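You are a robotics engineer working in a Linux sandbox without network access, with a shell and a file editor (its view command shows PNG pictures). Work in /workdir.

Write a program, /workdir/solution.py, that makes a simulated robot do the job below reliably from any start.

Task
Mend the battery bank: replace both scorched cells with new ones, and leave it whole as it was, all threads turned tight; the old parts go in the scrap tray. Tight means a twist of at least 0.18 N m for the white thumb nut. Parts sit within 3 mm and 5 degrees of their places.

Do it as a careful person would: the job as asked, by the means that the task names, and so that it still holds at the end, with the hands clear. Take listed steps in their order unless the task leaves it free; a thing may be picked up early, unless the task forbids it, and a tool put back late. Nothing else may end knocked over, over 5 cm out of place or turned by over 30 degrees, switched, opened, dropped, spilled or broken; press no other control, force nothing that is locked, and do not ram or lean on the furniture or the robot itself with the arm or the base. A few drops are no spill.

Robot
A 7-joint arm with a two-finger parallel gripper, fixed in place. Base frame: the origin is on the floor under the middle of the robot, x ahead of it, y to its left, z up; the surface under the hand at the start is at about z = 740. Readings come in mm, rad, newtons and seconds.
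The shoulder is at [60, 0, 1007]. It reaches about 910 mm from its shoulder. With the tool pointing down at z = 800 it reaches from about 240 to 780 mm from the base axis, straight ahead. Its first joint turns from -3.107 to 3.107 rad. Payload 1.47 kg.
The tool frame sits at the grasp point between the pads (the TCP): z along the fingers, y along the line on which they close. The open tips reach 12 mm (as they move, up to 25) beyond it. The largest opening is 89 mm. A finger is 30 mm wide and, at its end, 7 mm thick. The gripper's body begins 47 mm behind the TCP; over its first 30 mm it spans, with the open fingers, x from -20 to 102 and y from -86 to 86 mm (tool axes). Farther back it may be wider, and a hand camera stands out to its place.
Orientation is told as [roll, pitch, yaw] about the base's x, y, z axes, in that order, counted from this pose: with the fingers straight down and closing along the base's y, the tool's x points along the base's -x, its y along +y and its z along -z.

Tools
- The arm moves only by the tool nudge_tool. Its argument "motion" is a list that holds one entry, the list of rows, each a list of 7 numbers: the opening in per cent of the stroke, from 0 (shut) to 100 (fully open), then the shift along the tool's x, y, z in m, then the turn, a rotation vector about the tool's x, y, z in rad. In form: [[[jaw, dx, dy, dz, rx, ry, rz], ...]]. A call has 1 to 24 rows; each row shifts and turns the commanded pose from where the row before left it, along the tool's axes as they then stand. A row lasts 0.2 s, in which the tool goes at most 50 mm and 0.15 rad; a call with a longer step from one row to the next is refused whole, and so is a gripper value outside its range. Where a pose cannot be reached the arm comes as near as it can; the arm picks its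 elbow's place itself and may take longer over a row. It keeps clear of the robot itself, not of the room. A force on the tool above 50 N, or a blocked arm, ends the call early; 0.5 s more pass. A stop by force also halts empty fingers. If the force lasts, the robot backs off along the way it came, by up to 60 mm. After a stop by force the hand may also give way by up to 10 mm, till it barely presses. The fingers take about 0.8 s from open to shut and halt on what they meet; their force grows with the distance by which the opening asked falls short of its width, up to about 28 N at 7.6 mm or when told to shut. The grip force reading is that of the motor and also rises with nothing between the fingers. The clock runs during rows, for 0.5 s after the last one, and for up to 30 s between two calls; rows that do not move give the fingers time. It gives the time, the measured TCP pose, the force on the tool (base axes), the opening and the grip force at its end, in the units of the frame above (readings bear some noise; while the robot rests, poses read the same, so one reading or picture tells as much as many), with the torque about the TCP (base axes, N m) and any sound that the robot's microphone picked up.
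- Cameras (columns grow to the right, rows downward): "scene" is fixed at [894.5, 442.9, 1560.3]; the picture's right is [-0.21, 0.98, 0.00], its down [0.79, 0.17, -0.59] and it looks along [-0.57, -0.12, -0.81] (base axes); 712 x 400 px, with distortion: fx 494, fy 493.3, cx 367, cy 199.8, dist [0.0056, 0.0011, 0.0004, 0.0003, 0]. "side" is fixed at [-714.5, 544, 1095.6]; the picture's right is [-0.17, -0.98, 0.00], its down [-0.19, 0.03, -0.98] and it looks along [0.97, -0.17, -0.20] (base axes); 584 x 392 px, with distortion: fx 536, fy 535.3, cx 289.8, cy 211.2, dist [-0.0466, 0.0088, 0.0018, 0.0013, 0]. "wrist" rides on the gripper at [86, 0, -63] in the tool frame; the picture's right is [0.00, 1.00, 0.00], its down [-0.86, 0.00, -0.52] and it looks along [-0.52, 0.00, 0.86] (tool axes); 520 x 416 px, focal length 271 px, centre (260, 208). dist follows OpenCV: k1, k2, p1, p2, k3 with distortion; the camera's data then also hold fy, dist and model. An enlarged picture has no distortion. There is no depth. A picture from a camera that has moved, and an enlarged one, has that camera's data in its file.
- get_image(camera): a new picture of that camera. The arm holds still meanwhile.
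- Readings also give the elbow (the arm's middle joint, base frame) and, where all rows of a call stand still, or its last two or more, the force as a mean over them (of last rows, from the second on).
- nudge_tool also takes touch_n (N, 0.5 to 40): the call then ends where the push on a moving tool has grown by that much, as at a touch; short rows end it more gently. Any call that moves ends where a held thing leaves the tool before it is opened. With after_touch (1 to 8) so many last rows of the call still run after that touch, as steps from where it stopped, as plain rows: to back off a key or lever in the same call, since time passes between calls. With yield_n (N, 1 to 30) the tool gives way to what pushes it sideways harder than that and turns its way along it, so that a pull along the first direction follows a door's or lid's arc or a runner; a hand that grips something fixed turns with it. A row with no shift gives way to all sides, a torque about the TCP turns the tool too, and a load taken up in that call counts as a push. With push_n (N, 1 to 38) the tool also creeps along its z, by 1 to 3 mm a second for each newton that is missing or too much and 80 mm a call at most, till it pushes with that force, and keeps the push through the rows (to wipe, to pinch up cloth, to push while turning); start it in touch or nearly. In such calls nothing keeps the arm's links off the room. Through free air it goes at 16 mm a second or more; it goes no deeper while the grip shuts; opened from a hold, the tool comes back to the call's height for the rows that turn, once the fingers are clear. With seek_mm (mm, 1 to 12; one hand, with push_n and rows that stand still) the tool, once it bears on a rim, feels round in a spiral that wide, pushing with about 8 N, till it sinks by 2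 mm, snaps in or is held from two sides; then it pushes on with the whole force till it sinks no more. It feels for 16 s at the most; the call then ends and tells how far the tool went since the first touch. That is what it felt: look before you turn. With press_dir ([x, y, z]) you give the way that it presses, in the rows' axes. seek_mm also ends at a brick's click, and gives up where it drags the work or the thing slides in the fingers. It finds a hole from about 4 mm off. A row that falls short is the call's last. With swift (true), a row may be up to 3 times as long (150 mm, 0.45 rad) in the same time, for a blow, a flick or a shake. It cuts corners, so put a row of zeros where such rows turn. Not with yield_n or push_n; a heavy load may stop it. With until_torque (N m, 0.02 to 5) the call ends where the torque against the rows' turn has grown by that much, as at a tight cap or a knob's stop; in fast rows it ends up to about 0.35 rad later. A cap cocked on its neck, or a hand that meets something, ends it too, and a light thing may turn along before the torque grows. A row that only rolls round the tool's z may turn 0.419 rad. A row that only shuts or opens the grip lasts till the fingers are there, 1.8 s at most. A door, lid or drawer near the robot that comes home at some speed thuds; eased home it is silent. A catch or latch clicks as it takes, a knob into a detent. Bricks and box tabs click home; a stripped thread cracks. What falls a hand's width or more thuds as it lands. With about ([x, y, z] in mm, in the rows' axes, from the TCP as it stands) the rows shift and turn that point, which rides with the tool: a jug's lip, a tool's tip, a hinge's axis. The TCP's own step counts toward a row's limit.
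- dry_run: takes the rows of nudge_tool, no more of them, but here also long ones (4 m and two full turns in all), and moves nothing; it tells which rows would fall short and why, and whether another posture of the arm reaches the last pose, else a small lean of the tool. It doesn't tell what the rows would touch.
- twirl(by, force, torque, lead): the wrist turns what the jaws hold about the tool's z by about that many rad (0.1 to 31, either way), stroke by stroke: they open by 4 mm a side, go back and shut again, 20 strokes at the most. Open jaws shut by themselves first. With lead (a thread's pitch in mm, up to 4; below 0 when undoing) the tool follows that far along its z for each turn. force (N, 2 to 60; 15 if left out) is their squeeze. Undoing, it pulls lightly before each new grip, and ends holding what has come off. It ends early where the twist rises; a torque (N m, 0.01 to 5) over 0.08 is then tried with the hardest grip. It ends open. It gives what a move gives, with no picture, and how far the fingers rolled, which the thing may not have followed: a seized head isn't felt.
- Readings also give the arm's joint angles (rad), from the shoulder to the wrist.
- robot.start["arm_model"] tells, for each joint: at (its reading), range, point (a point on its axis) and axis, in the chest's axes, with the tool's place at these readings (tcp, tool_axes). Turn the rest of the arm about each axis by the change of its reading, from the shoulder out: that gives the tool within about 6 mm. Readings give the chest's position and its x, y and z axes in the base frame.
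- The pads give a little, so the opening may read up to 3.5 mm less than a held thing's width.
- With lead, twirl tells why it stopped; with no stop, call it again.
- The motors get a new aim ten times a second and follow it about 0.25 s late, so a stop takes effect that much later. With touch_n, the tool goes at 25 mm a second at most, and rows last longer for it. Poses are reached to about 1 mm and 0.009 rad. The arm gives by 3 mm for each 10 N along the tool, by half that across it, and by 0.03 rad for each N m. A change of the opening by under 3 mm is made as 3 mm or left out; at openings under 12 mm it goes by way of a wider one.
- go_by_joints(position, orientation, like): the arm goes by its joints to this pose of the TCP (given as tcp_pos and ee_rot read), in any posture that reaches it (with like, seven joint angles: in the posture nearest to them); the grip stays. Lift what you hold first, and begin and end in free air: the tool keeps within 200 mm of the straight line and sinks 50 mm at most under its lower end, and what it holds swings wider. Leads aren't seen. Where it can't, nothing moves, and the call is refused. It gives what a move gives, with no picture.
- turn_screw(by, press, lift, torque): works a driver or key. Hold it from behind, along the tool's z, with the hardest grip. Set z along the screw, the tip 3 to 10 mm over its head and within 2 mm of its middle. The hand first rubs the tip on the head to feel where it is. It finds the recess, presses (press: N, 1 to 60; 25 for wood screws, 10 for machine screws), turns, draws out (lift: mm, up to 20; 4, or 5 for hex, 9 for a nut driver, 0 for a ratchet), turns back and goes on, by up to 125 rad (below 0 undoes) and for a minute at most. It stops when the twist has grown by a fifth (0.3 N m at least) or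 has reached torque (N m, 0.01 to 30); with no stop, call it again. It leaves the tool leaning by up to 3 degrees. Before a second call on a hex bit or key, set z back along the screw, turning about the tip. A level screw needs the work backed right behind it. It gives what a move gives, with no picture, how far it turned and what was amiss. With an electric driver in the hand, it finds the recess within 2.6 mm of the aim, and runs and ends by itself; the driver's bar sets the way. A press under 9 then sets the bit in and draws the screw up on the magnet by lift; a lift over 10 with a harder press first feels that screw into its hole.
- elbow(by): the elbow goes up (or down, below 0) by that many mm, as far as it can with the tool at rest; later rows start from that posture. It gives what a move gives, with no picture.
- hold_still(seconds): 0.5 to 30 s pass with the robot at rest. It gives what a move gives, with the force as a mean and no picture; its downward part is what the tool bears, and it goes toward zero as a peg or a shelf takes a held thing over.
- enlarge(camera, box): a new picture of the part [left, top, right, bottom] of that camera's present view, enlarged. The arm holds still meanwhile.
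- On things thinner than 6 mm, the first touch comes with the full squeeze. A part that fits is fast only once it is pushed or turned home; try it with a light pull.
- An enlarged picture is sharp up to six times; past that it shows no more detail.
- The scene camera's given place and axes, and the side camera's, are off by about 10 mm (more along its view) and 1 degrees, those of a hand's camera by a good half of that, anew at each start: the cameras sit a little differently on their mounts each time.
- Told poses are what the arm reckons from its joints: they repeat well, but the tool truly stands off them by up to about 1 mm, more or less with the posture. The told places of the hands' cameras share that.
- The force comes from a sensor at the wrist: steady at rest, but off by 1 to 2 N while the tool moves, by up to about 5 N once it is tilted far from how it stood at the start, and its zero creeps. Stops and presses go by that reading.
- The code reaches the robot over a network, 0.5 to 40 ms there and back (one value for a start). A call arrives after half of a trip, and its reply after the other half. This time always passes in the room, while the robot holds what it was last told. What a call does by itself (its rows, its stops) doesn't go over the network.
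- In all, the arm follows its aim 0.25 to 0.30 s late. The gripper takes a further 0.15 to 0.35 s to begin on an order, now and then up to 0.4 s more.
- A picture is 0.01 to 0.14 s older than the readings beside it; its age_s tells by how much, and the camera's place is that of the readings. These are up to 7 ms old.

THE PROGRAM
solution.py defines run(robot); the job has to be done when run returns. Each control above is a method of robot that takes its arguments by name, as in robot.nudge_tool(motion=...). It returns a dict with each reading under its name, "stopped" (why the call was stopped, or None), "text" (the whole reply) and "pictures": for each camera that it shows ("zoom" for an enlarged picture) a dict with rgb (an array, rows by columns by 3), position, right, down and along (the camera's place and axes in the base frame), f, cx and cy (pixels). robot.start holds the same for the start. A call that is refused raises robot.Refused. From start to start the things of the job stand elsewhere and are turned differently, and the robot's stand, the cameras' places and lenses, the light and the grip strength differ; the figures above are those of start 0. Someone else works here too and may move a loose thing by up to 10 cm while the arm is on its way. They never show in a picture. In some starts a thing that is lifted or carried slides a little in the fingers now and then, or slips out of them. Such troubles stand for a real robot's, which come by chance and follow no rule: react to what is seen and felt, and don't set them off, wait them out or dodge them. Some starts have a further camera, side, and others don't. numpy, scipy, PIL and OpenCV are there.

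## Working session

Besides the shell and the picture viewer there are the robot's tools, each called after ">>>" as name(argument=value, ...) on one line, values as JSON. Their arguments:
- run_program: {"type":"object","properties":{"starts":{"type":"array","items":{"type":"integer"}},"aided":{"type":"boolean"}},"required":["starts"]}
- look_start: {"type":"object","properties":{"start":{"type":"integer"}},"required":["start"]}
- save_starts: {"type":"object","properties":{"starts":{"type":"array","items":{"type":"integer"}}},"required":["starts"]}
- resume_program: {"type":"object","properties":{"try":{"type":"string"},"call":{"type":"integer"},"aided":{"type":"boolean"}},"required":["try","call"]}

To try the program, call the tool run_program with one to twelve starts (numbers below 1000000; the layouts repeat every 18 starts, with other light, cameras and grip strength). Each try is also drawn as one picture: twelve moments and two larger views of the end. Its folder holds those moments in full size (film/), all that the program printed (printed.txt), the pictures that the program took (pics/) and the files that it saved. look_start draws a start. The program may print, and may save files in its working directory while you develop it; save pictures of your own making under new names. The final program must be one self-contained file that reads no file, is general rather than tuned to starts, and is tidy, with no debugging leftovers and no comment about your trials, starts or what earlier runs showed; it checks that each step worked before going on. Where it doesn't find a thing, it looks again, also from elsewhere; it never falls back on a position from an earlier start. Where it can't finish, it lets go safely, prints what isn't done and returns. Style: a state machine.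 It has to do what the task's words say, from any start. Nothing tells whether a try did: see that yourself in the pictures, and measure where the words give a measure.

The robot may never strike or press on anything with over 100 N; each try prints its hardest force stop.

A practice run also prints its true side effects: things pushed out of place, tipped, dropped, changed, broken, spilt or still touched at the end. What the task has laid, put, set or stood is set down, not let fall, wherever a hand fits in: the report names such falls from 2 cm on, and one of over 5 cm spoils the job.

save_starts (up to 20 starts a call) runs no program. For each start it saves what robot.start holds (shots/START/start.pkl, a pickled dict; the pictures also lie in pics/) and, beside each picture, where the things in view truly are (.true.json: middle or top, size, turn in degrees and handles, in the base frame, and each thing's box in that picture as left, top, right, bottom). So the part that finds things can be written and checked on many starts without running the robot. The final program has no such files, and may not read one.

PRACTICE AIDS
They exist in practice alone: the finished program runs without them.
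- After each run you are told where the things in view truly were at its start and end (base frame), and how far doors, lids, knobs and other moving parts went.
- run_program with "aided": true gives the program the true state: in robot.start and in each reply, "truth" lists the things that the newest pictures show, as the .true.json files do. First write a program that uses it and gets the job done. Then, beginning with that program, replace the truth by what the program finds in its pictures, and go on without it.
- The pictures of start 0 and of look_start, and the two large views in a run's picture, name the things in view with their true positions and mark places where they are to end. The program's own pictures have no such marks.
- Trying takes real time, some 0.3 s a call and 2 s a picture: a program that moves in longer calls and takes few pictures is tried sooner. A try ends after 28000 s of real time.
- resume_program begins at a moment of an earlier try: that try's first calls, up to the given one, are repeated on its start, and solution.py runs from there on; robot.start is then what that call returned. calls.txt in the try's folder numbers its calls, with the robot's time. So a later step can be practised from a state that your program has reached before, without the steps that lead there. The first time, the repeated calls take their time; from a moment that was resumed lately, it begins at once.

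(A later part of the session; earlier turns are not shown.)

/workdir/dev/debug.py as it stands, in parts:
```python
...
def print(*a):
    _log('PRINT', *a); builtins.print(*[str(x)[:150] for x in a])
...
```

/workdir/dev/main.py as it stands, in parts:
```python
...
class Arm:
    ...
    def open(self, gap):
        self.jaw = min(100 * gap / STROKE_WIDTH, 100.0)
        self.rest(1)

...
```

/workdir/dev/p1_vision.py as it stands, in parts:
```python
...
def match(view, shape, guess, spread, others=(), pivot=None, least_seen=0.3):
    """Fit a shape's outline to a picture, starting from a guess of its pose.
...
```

```bash
cd /workdir/runs; grep -vE "^ FIT" 012_start10/log.txt | tail -45 | cut -c1-200; sed -n '/def run(/,$p' 012_start10/solution.py | head -60
```

```text
nudge  6 rt2 2.0|[459.7,297.5,1000.0]|[0.003,-0.003,-0.787]|[0.1,0.0,0.0]|[0.0,0.01,0.01]|88.8|0.1 q7 -1.855 q3 -1.216
nudge  1 rt1 3.4|[459.9,296.8,1000.0]|[0.002,0.002,-0.787]|[0.0,0.0,0.1]|[0.0,0.0,0.01]|39.6|0.1 q7 -1.861 q3 -1.213
ST above [-4.00e-01 -2.00e-01  2.28e+02] [460.0, 297.0, 772.0] 0 39.6 None
nudge  4 rt1 4.8|[460.2,296.5,860.3]|[-0.004,-0.003,-0.787]|[-0.1,-0.1,0.3]|[0.02,-0.03,0.0]|39.6|0.1 q7 -2.042 q3 -1.037
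ST hover [ 0.8  0.6 88.3] [460.0, 297.0, 772.0] 0 39.6 None
nudge  2 rt1 5.9|[459.6,297.1,802.8]|[0.0,0.002,-0.786]|[-0.1,0.0,0.2]|[0.01,-0.01,0.0]|39.6|0.1 q7 -2.136 q3 -0.916
ST down [-0.4  0.2 30.8] [460.0, 297.0, 772.0] 0 39.6 None
nudge  1 rt1 7.0|[459.5,297.1,802.8]|[0.0,0.002,-0.786]|[-0.3,-0.2,0.3]|[0.01,-0.02,0.0]|18.4|27.9 q7 -2.136 q3 -0.916
ST grip [-0.5  0.3 29.8] [460.0, 297.0, 773.0] 0 18.4 None
nudge  2 rt1 8.0|[460.2,297.3,850.2]|[0.0,0.002,-0.784]|[-0.3,0.1,-0.6]|[-0.01,-0.04,-0.01]|18.4|26.8 q7 -2.056 q3 -1.0
ST carry [-0.8  0.4 30.2] [461.0, 297.0, 820.0] 0 18.4 None
nudge  3 rt2 9.2|[459.6,296.5,940.3]|[0.0,-0.004,-0.785]|[-0.1,-0.2,-0.6]|[0.03,-0.02,-0.01]|18.4|27.8 q7 -1.93 q3 -1.183
ST carry [-0.5 -0.1 30.3] [460.0, 296.0, 910.0] 1 18.4 None
nudge  5 rt2 10.7|[388.6,459.4,940.1]|[0.0,0.005,-0.787]|[0.0,0.0,-0.5]|[-0.03,-0.01,0.01]|18.4|27.7 q7 -1.714 q3 -0.986
ST carry [-0.7  0.  30.1] [389.0, 459.0, 910.0] 1 18.4 None
nudge  5 rt2 12.3|[225.5,465.1,938.6]|[0.0,-0.002,-0.782]|[0.3,-0.3,-0.5]|[0.03,0.05,-0.01]|18.4|27.9 q7 -1.304 q3 -1.121
ST carry [-0.4  0.3 30.6] [226.0, 465.0, 908.0] 0 18.4 None
nudge  3 rt1 13.4|[225.6,466.0,820.7]|[0.0,-0.004,-0.785]|[0.2,-0.4,-0.3]|[0.04,0.01,0.0]|18.4|28.2 q7 -1.484 q3 -0.915
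ST lower [-0.2  0.3 30.7] [226.0, 466.0, 790.0] 0 18.4 None
nudge {'touch_n': 2} 16 rt2 16.2|[225.4,466.7,803.0]|[0.0,-0.002,-0.785]|[-0.2,-0.2,0.5]|[0.01,-0.02,0.0]|18.4|28.0|stopped in row 12: touch q7 -1.506 q3 -0.867
nudge  1 rt2 17.6|[225.4,466.7,803.0]|[0.0,-0.004,-0.785]|[0.0,0.2,0.0]|[-0.03,-0.01,0.01]|40.0|0.2 q7 -1.506 q3 -0.867
nudge  3 rt1 18.8|[225.3,465.5,900.0]|[0.002,-0.002,-0.785]|[-0.2,0.0,0.1]|[0.01,-0.02,-0.01]|40.0|0.0 q7 -1.349 q3 -1.049
ST left [1.00e-01 6.00e-01 1.28e+02] [226.0, 466.0, 772.0] 0 40.0 None
nudge  2 rt1 19.7|[226.5,465.5,859.8]|[-0.005,0.006,-0.786]|[-0.3,0.1,0.2]|[-0.03,-0.04,0.0]|40.0|0.1 q7 -1.415 q3 -0.962
ST hover [ 0.2  0.4 87.8] [226.0, 466.0, 772.0] 0 40.0 None
nudge  2 rt1 20.8|[225.6,466.2,802.2]|[0.004,0.0,-0.785]|[0.1,0.2,0.1]|[-0.03,0.01,-0.01]|40.0|0.0 q7 -1.508 q3 -0.866
ST down [-0.4  0.  30.2] [226.0, 466.0, 772.0] 0 40.0 None
nudge  1 rt1 22.2|[225.5,466.1,802.3]|[0.002,0.0,-0.785]|[0.0,-0.2,0.2]|[0.0,0.02,0.0]|18.4|27.9 q7 -1.508 q3 -0.866
ST grip [-0.4  0.2 29.3] [226.0, 466.0, 773.0] 0 18.4 None
nudge  2 rt1 23.1|[225.9,465.9,850.2]|[0.002,-0.002,-0.784]|[0.1,0.4,-0.6]|[-0.04,0.02,-0.01]|18.4|27.7 q7 -1.422 q3 -0.946
ST carry [ 0.1  0.1 29.2] [226.0, 466.0, 821.0] 0 18.4 None
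nudge  3 rt1 24.3|[226.3,466.3,940.3]|[0.004,-0.002,-0.786]|[0.1,-0.1,-0.4]|[0.02,0.01,-0.01]|18.4|28.0 q7 -1.297 q3 -1.103
ST carry [-0.6  0.2 29.3] [227.0, 466.0, 911.0] 0 18.4 None
nudge  5 rt1 25.8|[387.4,459.7,938.2]|[-0.004,0.003,-0.785]|[-0.4,0.2,-0.7]|[-0.04,-0.05,0.0]|18.4|27.7 q7 -1.703 q3 -0.963
ST carry [-1.   0.  29.2] [388.0, 459.0, 909.0] 0 18.4 None
nudge  5 rt2 27.4|[204.7,485.8,940.8]|[-0.002,0.002,-0.787]|[0.2,-0.1,-0.2]|[0.01,0.04,-0.01]|17.9|0.4 q7 -1.276 q3 -1.061
ST carry [-0.1  0.4 36.8] [205.0, 486.0, 904.0] 0 17.9 None
nudge  4 rt1 28.1|[203.8,487.1,906.6]|[-0.004,0.002,-0.787]|[-0.1,0.0,0.3]|[0.0,0.0,0.0]|0.0|22.5|heard: thud|stopped in row 2: the held thing left the tool; the commanded pose is now the measured one
ST lower [ -3.3   0.6 130.6] [206.0, 485.0, 776.0] 2 0.0 stopped in row 2: the held thing left the tool; the commanded pose is now the measured one
nudge {'touch_n': 2} 24 rt3 33.5|[204.1,487.1,858.8]|[-0.004,0.002,-0.787]|[-0.2,0.2,0.2]|[-0.02,-0.03,0.0]|0.0|22.2 q7 -1.368 q3 -0.918
nudge {'touch_n': 2} 24 rt3 37.4|[204.3,487.9,828.7]|[-0.002,0.002,-0.787]|[0.0,0.1,0.5]|[-0.02,0.01,0.0]|0.0|21.9|stopped in row 17: touch q7 -1.415 q3 -0.878
nudge {'touch_n': 2} 11 rt1 38.4|[204.4,487.5,828.8]|[-0.002,0.002,-0.787]|[-0.1,-0.1,0.4]|[0.03,0.0,0.0]|0.0|21.5|stopped in row 2: touch q7 -1.415 q3 -0.876
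nudge  1 rt1 39.7|[204.2,487.2,828.9]|[-0.002,0.002,-0.787]|[0.0,0.0,0.2]|[0.0,-0.01,0.0]|40.0|0.1 q7 -1.415 q3 -0.876
nudge  2 rt1 40.7|[203.8,486.9,900.2]|[0.0,0.003,-0.787]|[0.1,-0.1,0.0]|[0.02,0.01,-0.01]|40.0|0.1 q7 -1.316 q3 -0.991
ST left [ -2.  -26.7 151.2] [186.0, 467.0, 749.0] 90 40.0 None
def run(robot):
    a = Arm(robot); r=robot.start
    lid=things(r,'orange contact lid')[0]; c=np.array(lid['centre'])*[1,1,0]; yw=np.radians(lid['yaw'])
    u=-np.array([np.cos(yw),np.sin(yw),0]); v=np.array([u[1],-u[0],0]); R=down(yw)
    def cells(): return [t for t in things(a.last,'blue cell') if abs(t['centre'][2]-798)>1 or abs((np.array(t['centre'])-c)@v)>5]
    def st(tag):
        t=min(cells(),key=lambda t:np.linalg.norm(t['centre']-a.p),default=None)
        if t: print('ST',tag,((t['centre']-a.p)@a.R).round(1),t['centre'],t['tilt'],a.last['finger_gap'],a.last['stopped'])
    print('ST start',[t['centre'] for t in cells()])
    S=np.array(min(cells(),key=lambda t:np.linalg.norm(np.array(t['centre'][:2])-[60,0]))['centre'])*[1,1,0]
    if np.linalg.norm(S[:2]-[60,0])>700: S=None
    if a.last['joint angles'][6]>0: roll(a,-3)
    if S is None: return
    a.move(S+Z*1000,R); a.grip(45); a.call('get_image',camera='wrist'); a.call('get_image',camera='scene'); st('above')
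    for k in range(4):
        t=min(cells(),key=lambda t:np.linalg.norm(t['centre'][:2]-S[:2])); S=np.array(t['centre'])*[1,1,0]
        if t['tilt']>5: break
        a.move(S+Z*860,R); st('hover'); a.move(S+Z*803,R); st('down'); a.grip(0); st('grip')
        for P in (S+Z*850,S+Z*940,c+Z*940):
            a.move(P,R); st('carry')
            if a.last['finger_gap']<10: break
        if a.last['finger_gap']<10:
            a.call('hold_still',seconds=2); a.call('get_image',camera='scene'); st('LOST'); break
        S=c-v*110+u*(120+30*(k%2))
        a.move(S+Z*940,R); st('carry'); a.move(S+Z*820,R); st('lower'); a.move(S+Z*790,R,step=2,touch_n=2); a.grip(45); a.move(S+Z*900,R); st('left')
```

```bash
cd /workdir/runs; for d in 012_* 013_* 014_*; do echo -n "$d: "; grep -E "^ST (grip|carry|lower|LOST|hover)" $d/log.txt | python3 -c "
import sys,re
o=[]
for l in sys.stdin:
    m=re.match(r'ST (\w+) \[([^\]]*)\]',l); v=[float(x) for x in m[2].split()]
    if m[1]=='hover': o.append('|'+('MOVED' if abs(v[0])+abs(v[1])>6 else ''))
    else: o.append('%d'%round(v[2]))
print(' '.join(o))"; done
```

```text
012_start1: | 28 29 28 29 28 29 | 29 29 29 30 29 30 | 29 29 30 30 29 30 | 30 30 30 30 30 30
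012_start10: | 30 30 30 30 31 31 | 29 29 29 29 37 131
012_start11: | 30 31 31 31 31 31 | 30 31 30 31 30 30 | 29 29 30 30 30 30 | 30 30 30 30 30 30
012_start12: | 30 46 46 48 49 48 | 30 31 31 30 31 31 | 30 30 30 30 31 31 | 31 31 31 31 31 31
012_start2: | 29 30 30 30 30 30 | 30 30 31 30 30 30 | 31 31 31 30 30 30 | 30 31 30 31 30 30
012_start3: | 29 30 29 30 30 30 | 30 30 30 30 30 31 | 30 30 30 30 30 30 | 29 29 29 30 29 29
012_start4: | 30 30 30 30 30 30 | 30 30 31 30 30 31 | 29 30 30 30 29 30 | 30 30 30 31 30 31
012_start6: | 29 40 40 40 40 40 | 29 30 30 29 30 29 | 30 30 30 30 30 30 | 30 31 30 30 31 30
012_start7: | 30 31 31 31 31 31 | 30 31 31 31 31 31 | 30 30 30 30 30 30 | 30 31 31 30 31 30
012_start9: | 30 30 30 30 30 30 | 30 30 30 30 30 30 | 29 30 30 30 30 30 | 30 31 31 31 31 31
013_start0: 
013_start15: 
013_start17: 
013_start3: 
014_start0: 
014_start3: 
```

```bash
cd /workdir/runs; grep -HE "FIT.* fits thumb nut q(0.[6-9]|1).*,(8|7|9)\.[0-9]\] tilt" 021_*/log.txt | head -5 | cut -c1-170; grep -E "PRINT" 021_start{7,8,9,11}/log.txt | cut -c1-140; grep -B3 -A3 "seek_mm" 021_start8/log.txt | head -24 | cut -c1-230
```

```text
021_start1/log.txt: FIT#274 fits thumb nut q0.91 at[-149.5,-102.5,8.0] tilt0.0 d[0.2,0.7,0.0] ERR[1.4,2.3,8.6] ttilt 0
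021_start1/log.txt: FIT#320 fits thumb nut q0.90 at[-149.5,-102.3,8.0] tilt0.0 d[0.1,0.7,0.0] ERR[1.5,2.1,8.6] ttilt 0
021_start1/log.txt: FIT#320 fits thumb nut q0.91 at[-149.5,-102.3,8.0] tilt0.0 d[0.2,0.7,0.0] ERR[1.5,2.1,8.6] ttilt 0
021_start1/log.txt: FIT#363 fits thumb nut q0.91 at[-149.5,-102.4,8.0] tilt0.0 d[0.3,0.8,0.0] ERR[1.2,2.2,8.6] ttilt 0
021_start1/log.txt: FIT#363 fits thumb nut q0.91 at[-149.5,-102.4,8.0] tilt0.0 d[0.3,0.7,0.0] ERR[1.2,2.2,8.6] ttilt 0
021_start7/log.txt:PRINT fit_cell: the new cell is not where it was
021_start7/log.txt:PRINT fit_cell: the new cell is not where it was
021_start7/log.txt:PRINT fit_cell: the new cell is not where it was
021_start7/log.txt:PRINT fit_cell: the new cell is not where it was
021_start7/log.txt:PRINT The job is not finished: scorched cells not in the tray (1), new cells not in the bank (2), lid not on (1), nuts no
021_start8/log.txt:PRINT fit_nut: the thumb nut does not sit in its place
021_start8/log.txt:PRINT scrap_cell: the hand cannot get at the scorched cell
021_start8/log.txt:PRINT scrap_cell: the hand cannot get at the scorched cell
021_start8/log.txt:PRINT scrap_cell: the hand cannot get at the scorched cell
021_start8/log.txt:PRINT The job is not finished: scorched cells not in the tray (2).
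021_start9/log.txt:PRINT undo_nut: a nut does not come off
021_start9/log.txt:PRINT undo_nut: the fingers missed the thumb nut
021_start9/log.txt:PRINT close_lid: the lid is not where it was
021_start9/log.txt:PRINT recover: there is no free way for the hand
021_start9/log.txt:PRINT The job is not finished: scorched cells not in the tray (2), lid not on (1), nuts not tightened (2).
021_start11/log.txt:PRINT scrap_cell: the hand cannot get at the scorched cell
021_start11/log.txt:PRINT scrap_cell: the hand cannot get at the scorched cell
021_start11/log.txt:PRINT scrap_cell: the hand cannot get at the scorched cell
021_start11/log.txt:PRINT scrap_cell: the hand cannot get at the scorched cell
021_start11/log.txt:PRINT The job is not finished: scorched cells not in the tray (2).
  #246 t366 n9 touch_n=3.0 p[38.9,-0.1,95.9] q7 -1.47 F[-0.4,0.4,0.3] Mz-0.01 gap18.3 TOUCH 
 FIT#247 refine_held new cell q0.56 at[38.7,-0.3,45.8] tilt0.0 d[-0.2,-0.1,-0.2] ERR[-0.6,0.5,0.8] ttilt 0
 FIT#247 refine_held new cell q0.55 at[38.9,-0.3,45.6] tilt0.1 d[0.0,-0.1,-0.4] ERR[-0.4,0.5,0.6] ttilt 0
  #248 t375 n3 push_n=8.0 seek_mm=3 p[38.8,-1.4,76.4] q7 -1.45 F[-0.8,0.7,0.9] Mz-0.01 gap18.3 it sank and bears again, or is held from two sides the tool went since the first touch: [-1.0, -1.2, 0.2]
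 FIT#249 refine_held new cell q0.65 at[38.6,-0.5,26.4] tilt1.2 d[0.1,-0.0,0.1] ERR[0.1,0.3,0.4] ttilt 1
 FIT#249 refine_held new cell q0.65 at[38.5,-0.5,26.4] tilt1.2 d[0.0,-0.0,0.1] ERR[0.0,0.3,0.4] ttilt 1
  #250 t377 n1  p[38.8,-1.4,76.3] q7 -1.45 F[-0.2,-0.1,0.0] Mz-0.01 gap32.1  
```

```bash
cd /workdir/runs; for s in 1 4 5 6 7 8 9 10 11 12 14 16; do python3 - $s <<'E'
import sys,re,numpy as np
L=[l for l in open(f'/workdir/runs/021_start{sys.argv[1]}/log.txt')]
out=[];cur=[];prev=None
for l in L:
    if l.startswith(('undo_nut','run_down','lift_lid','tighten')):
        if cur: a=np.array(cur); out.append(f'{len(a)}: d{a[0,:2].round(1)}..{a[-1,:2].round(1)} F{a[:,2].mean():.1f}')
        cur=[]
    m=re.match(r'  #(\d+) t\d+ n(\d+) .*p\[(.*?)\].*F\[(.*?)\].*gap([\d.]+)',l)
    if m:
        p=np.array(eval(m[3])); F=np.array(eval(m[4]))
        if prev is not None and int(m[2]) in(10,23) and 24<float(m[5])<27 and np.linalg.norm(p-prev)<6: cur.append([*(p-prev)[:2],np.linalg.norm(F[:2])])
        prev=p
print(sys.argv[1],' | '.join(out))
E
done
```

```text
1 10: d[1.6 0.2]..[0.3 0. ] F1.8 | 10: d[-0.5  0.2]..[0.2 0.1] F1.2
4 10: d[0.9 0.4]..[0.2 0.5] F2.9 | 10: d[-0.2  0. ]..[1. 0.] F1.7
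5 10: d[0.9 0.3]..[0.8 0.4] F3.5 | 10: d[-0.2  0.1]..[ 0.5 -0.2] F1.9
6 10: d[4.5 1.3]..[2.5 0.7] F4.1 | 10: d[0.9 0.2]..[ 0.3 -0.2] F2.9
7 10: d[0.2 0. ]..[-0.2  0.5] F1.1 | 10: d[-0.7  0. ]..[-0.1  0.1] F0.6
8 10: d[2.  0.2]..[0.6 0.2] F2.5 | 10: d[ 0.8 -0.5]..[0.4 0. ] F2.5 | 10: d[2.1 0.1]..[1.1 0.4] F3.5 | 10: d[ 1.  -0.2]..[ 3.2 -0.4] F3.8 | 1: d[-1.2  0. ]..[-1.2  0. ] F2.0
9 10: d[1.7 0.8]..[0.6 0.5] F2.8 | 25: d[3.3 0.2]..[ 0.  -0.1] F2.5 | 10: d[-0.9 -0.1]..[2.3 0.4] F2.0
10 10: d[1.4 0.7]..[0.1 0.1] F2.8 | 10: d[1.1 0. ]..[1.3 0. ] F3.1
11 10: d[-1.2  0. ]..[0.3 0.6] F2.6 | 10: d[ 0.7 -0.4]..[ 1.7 -0.5] F2.4 | 10: d[ 0.7 -0.1]..[1.2 0.1] F2.2 | 10: d[ 0.5 -0.4]..[0.2 0. ] F2.1
12 10: d[1.  0.4]..[0.4 0.3] F3.0 | 10: d[ 1.  -0.3]..[ 1.8 -0.1] F2.9
14 10: d[-0.2 -0.2]..[-0.3  0. ] F0.6 | 10: d[1.  0.3]..[ 0.5 -0.1] F2.9
16 10: d[0.9 0.6]..[-0.4  0. ] F2.1 | 10: d[0.1 0.1]..[-0.1  0.5] F1.9
```

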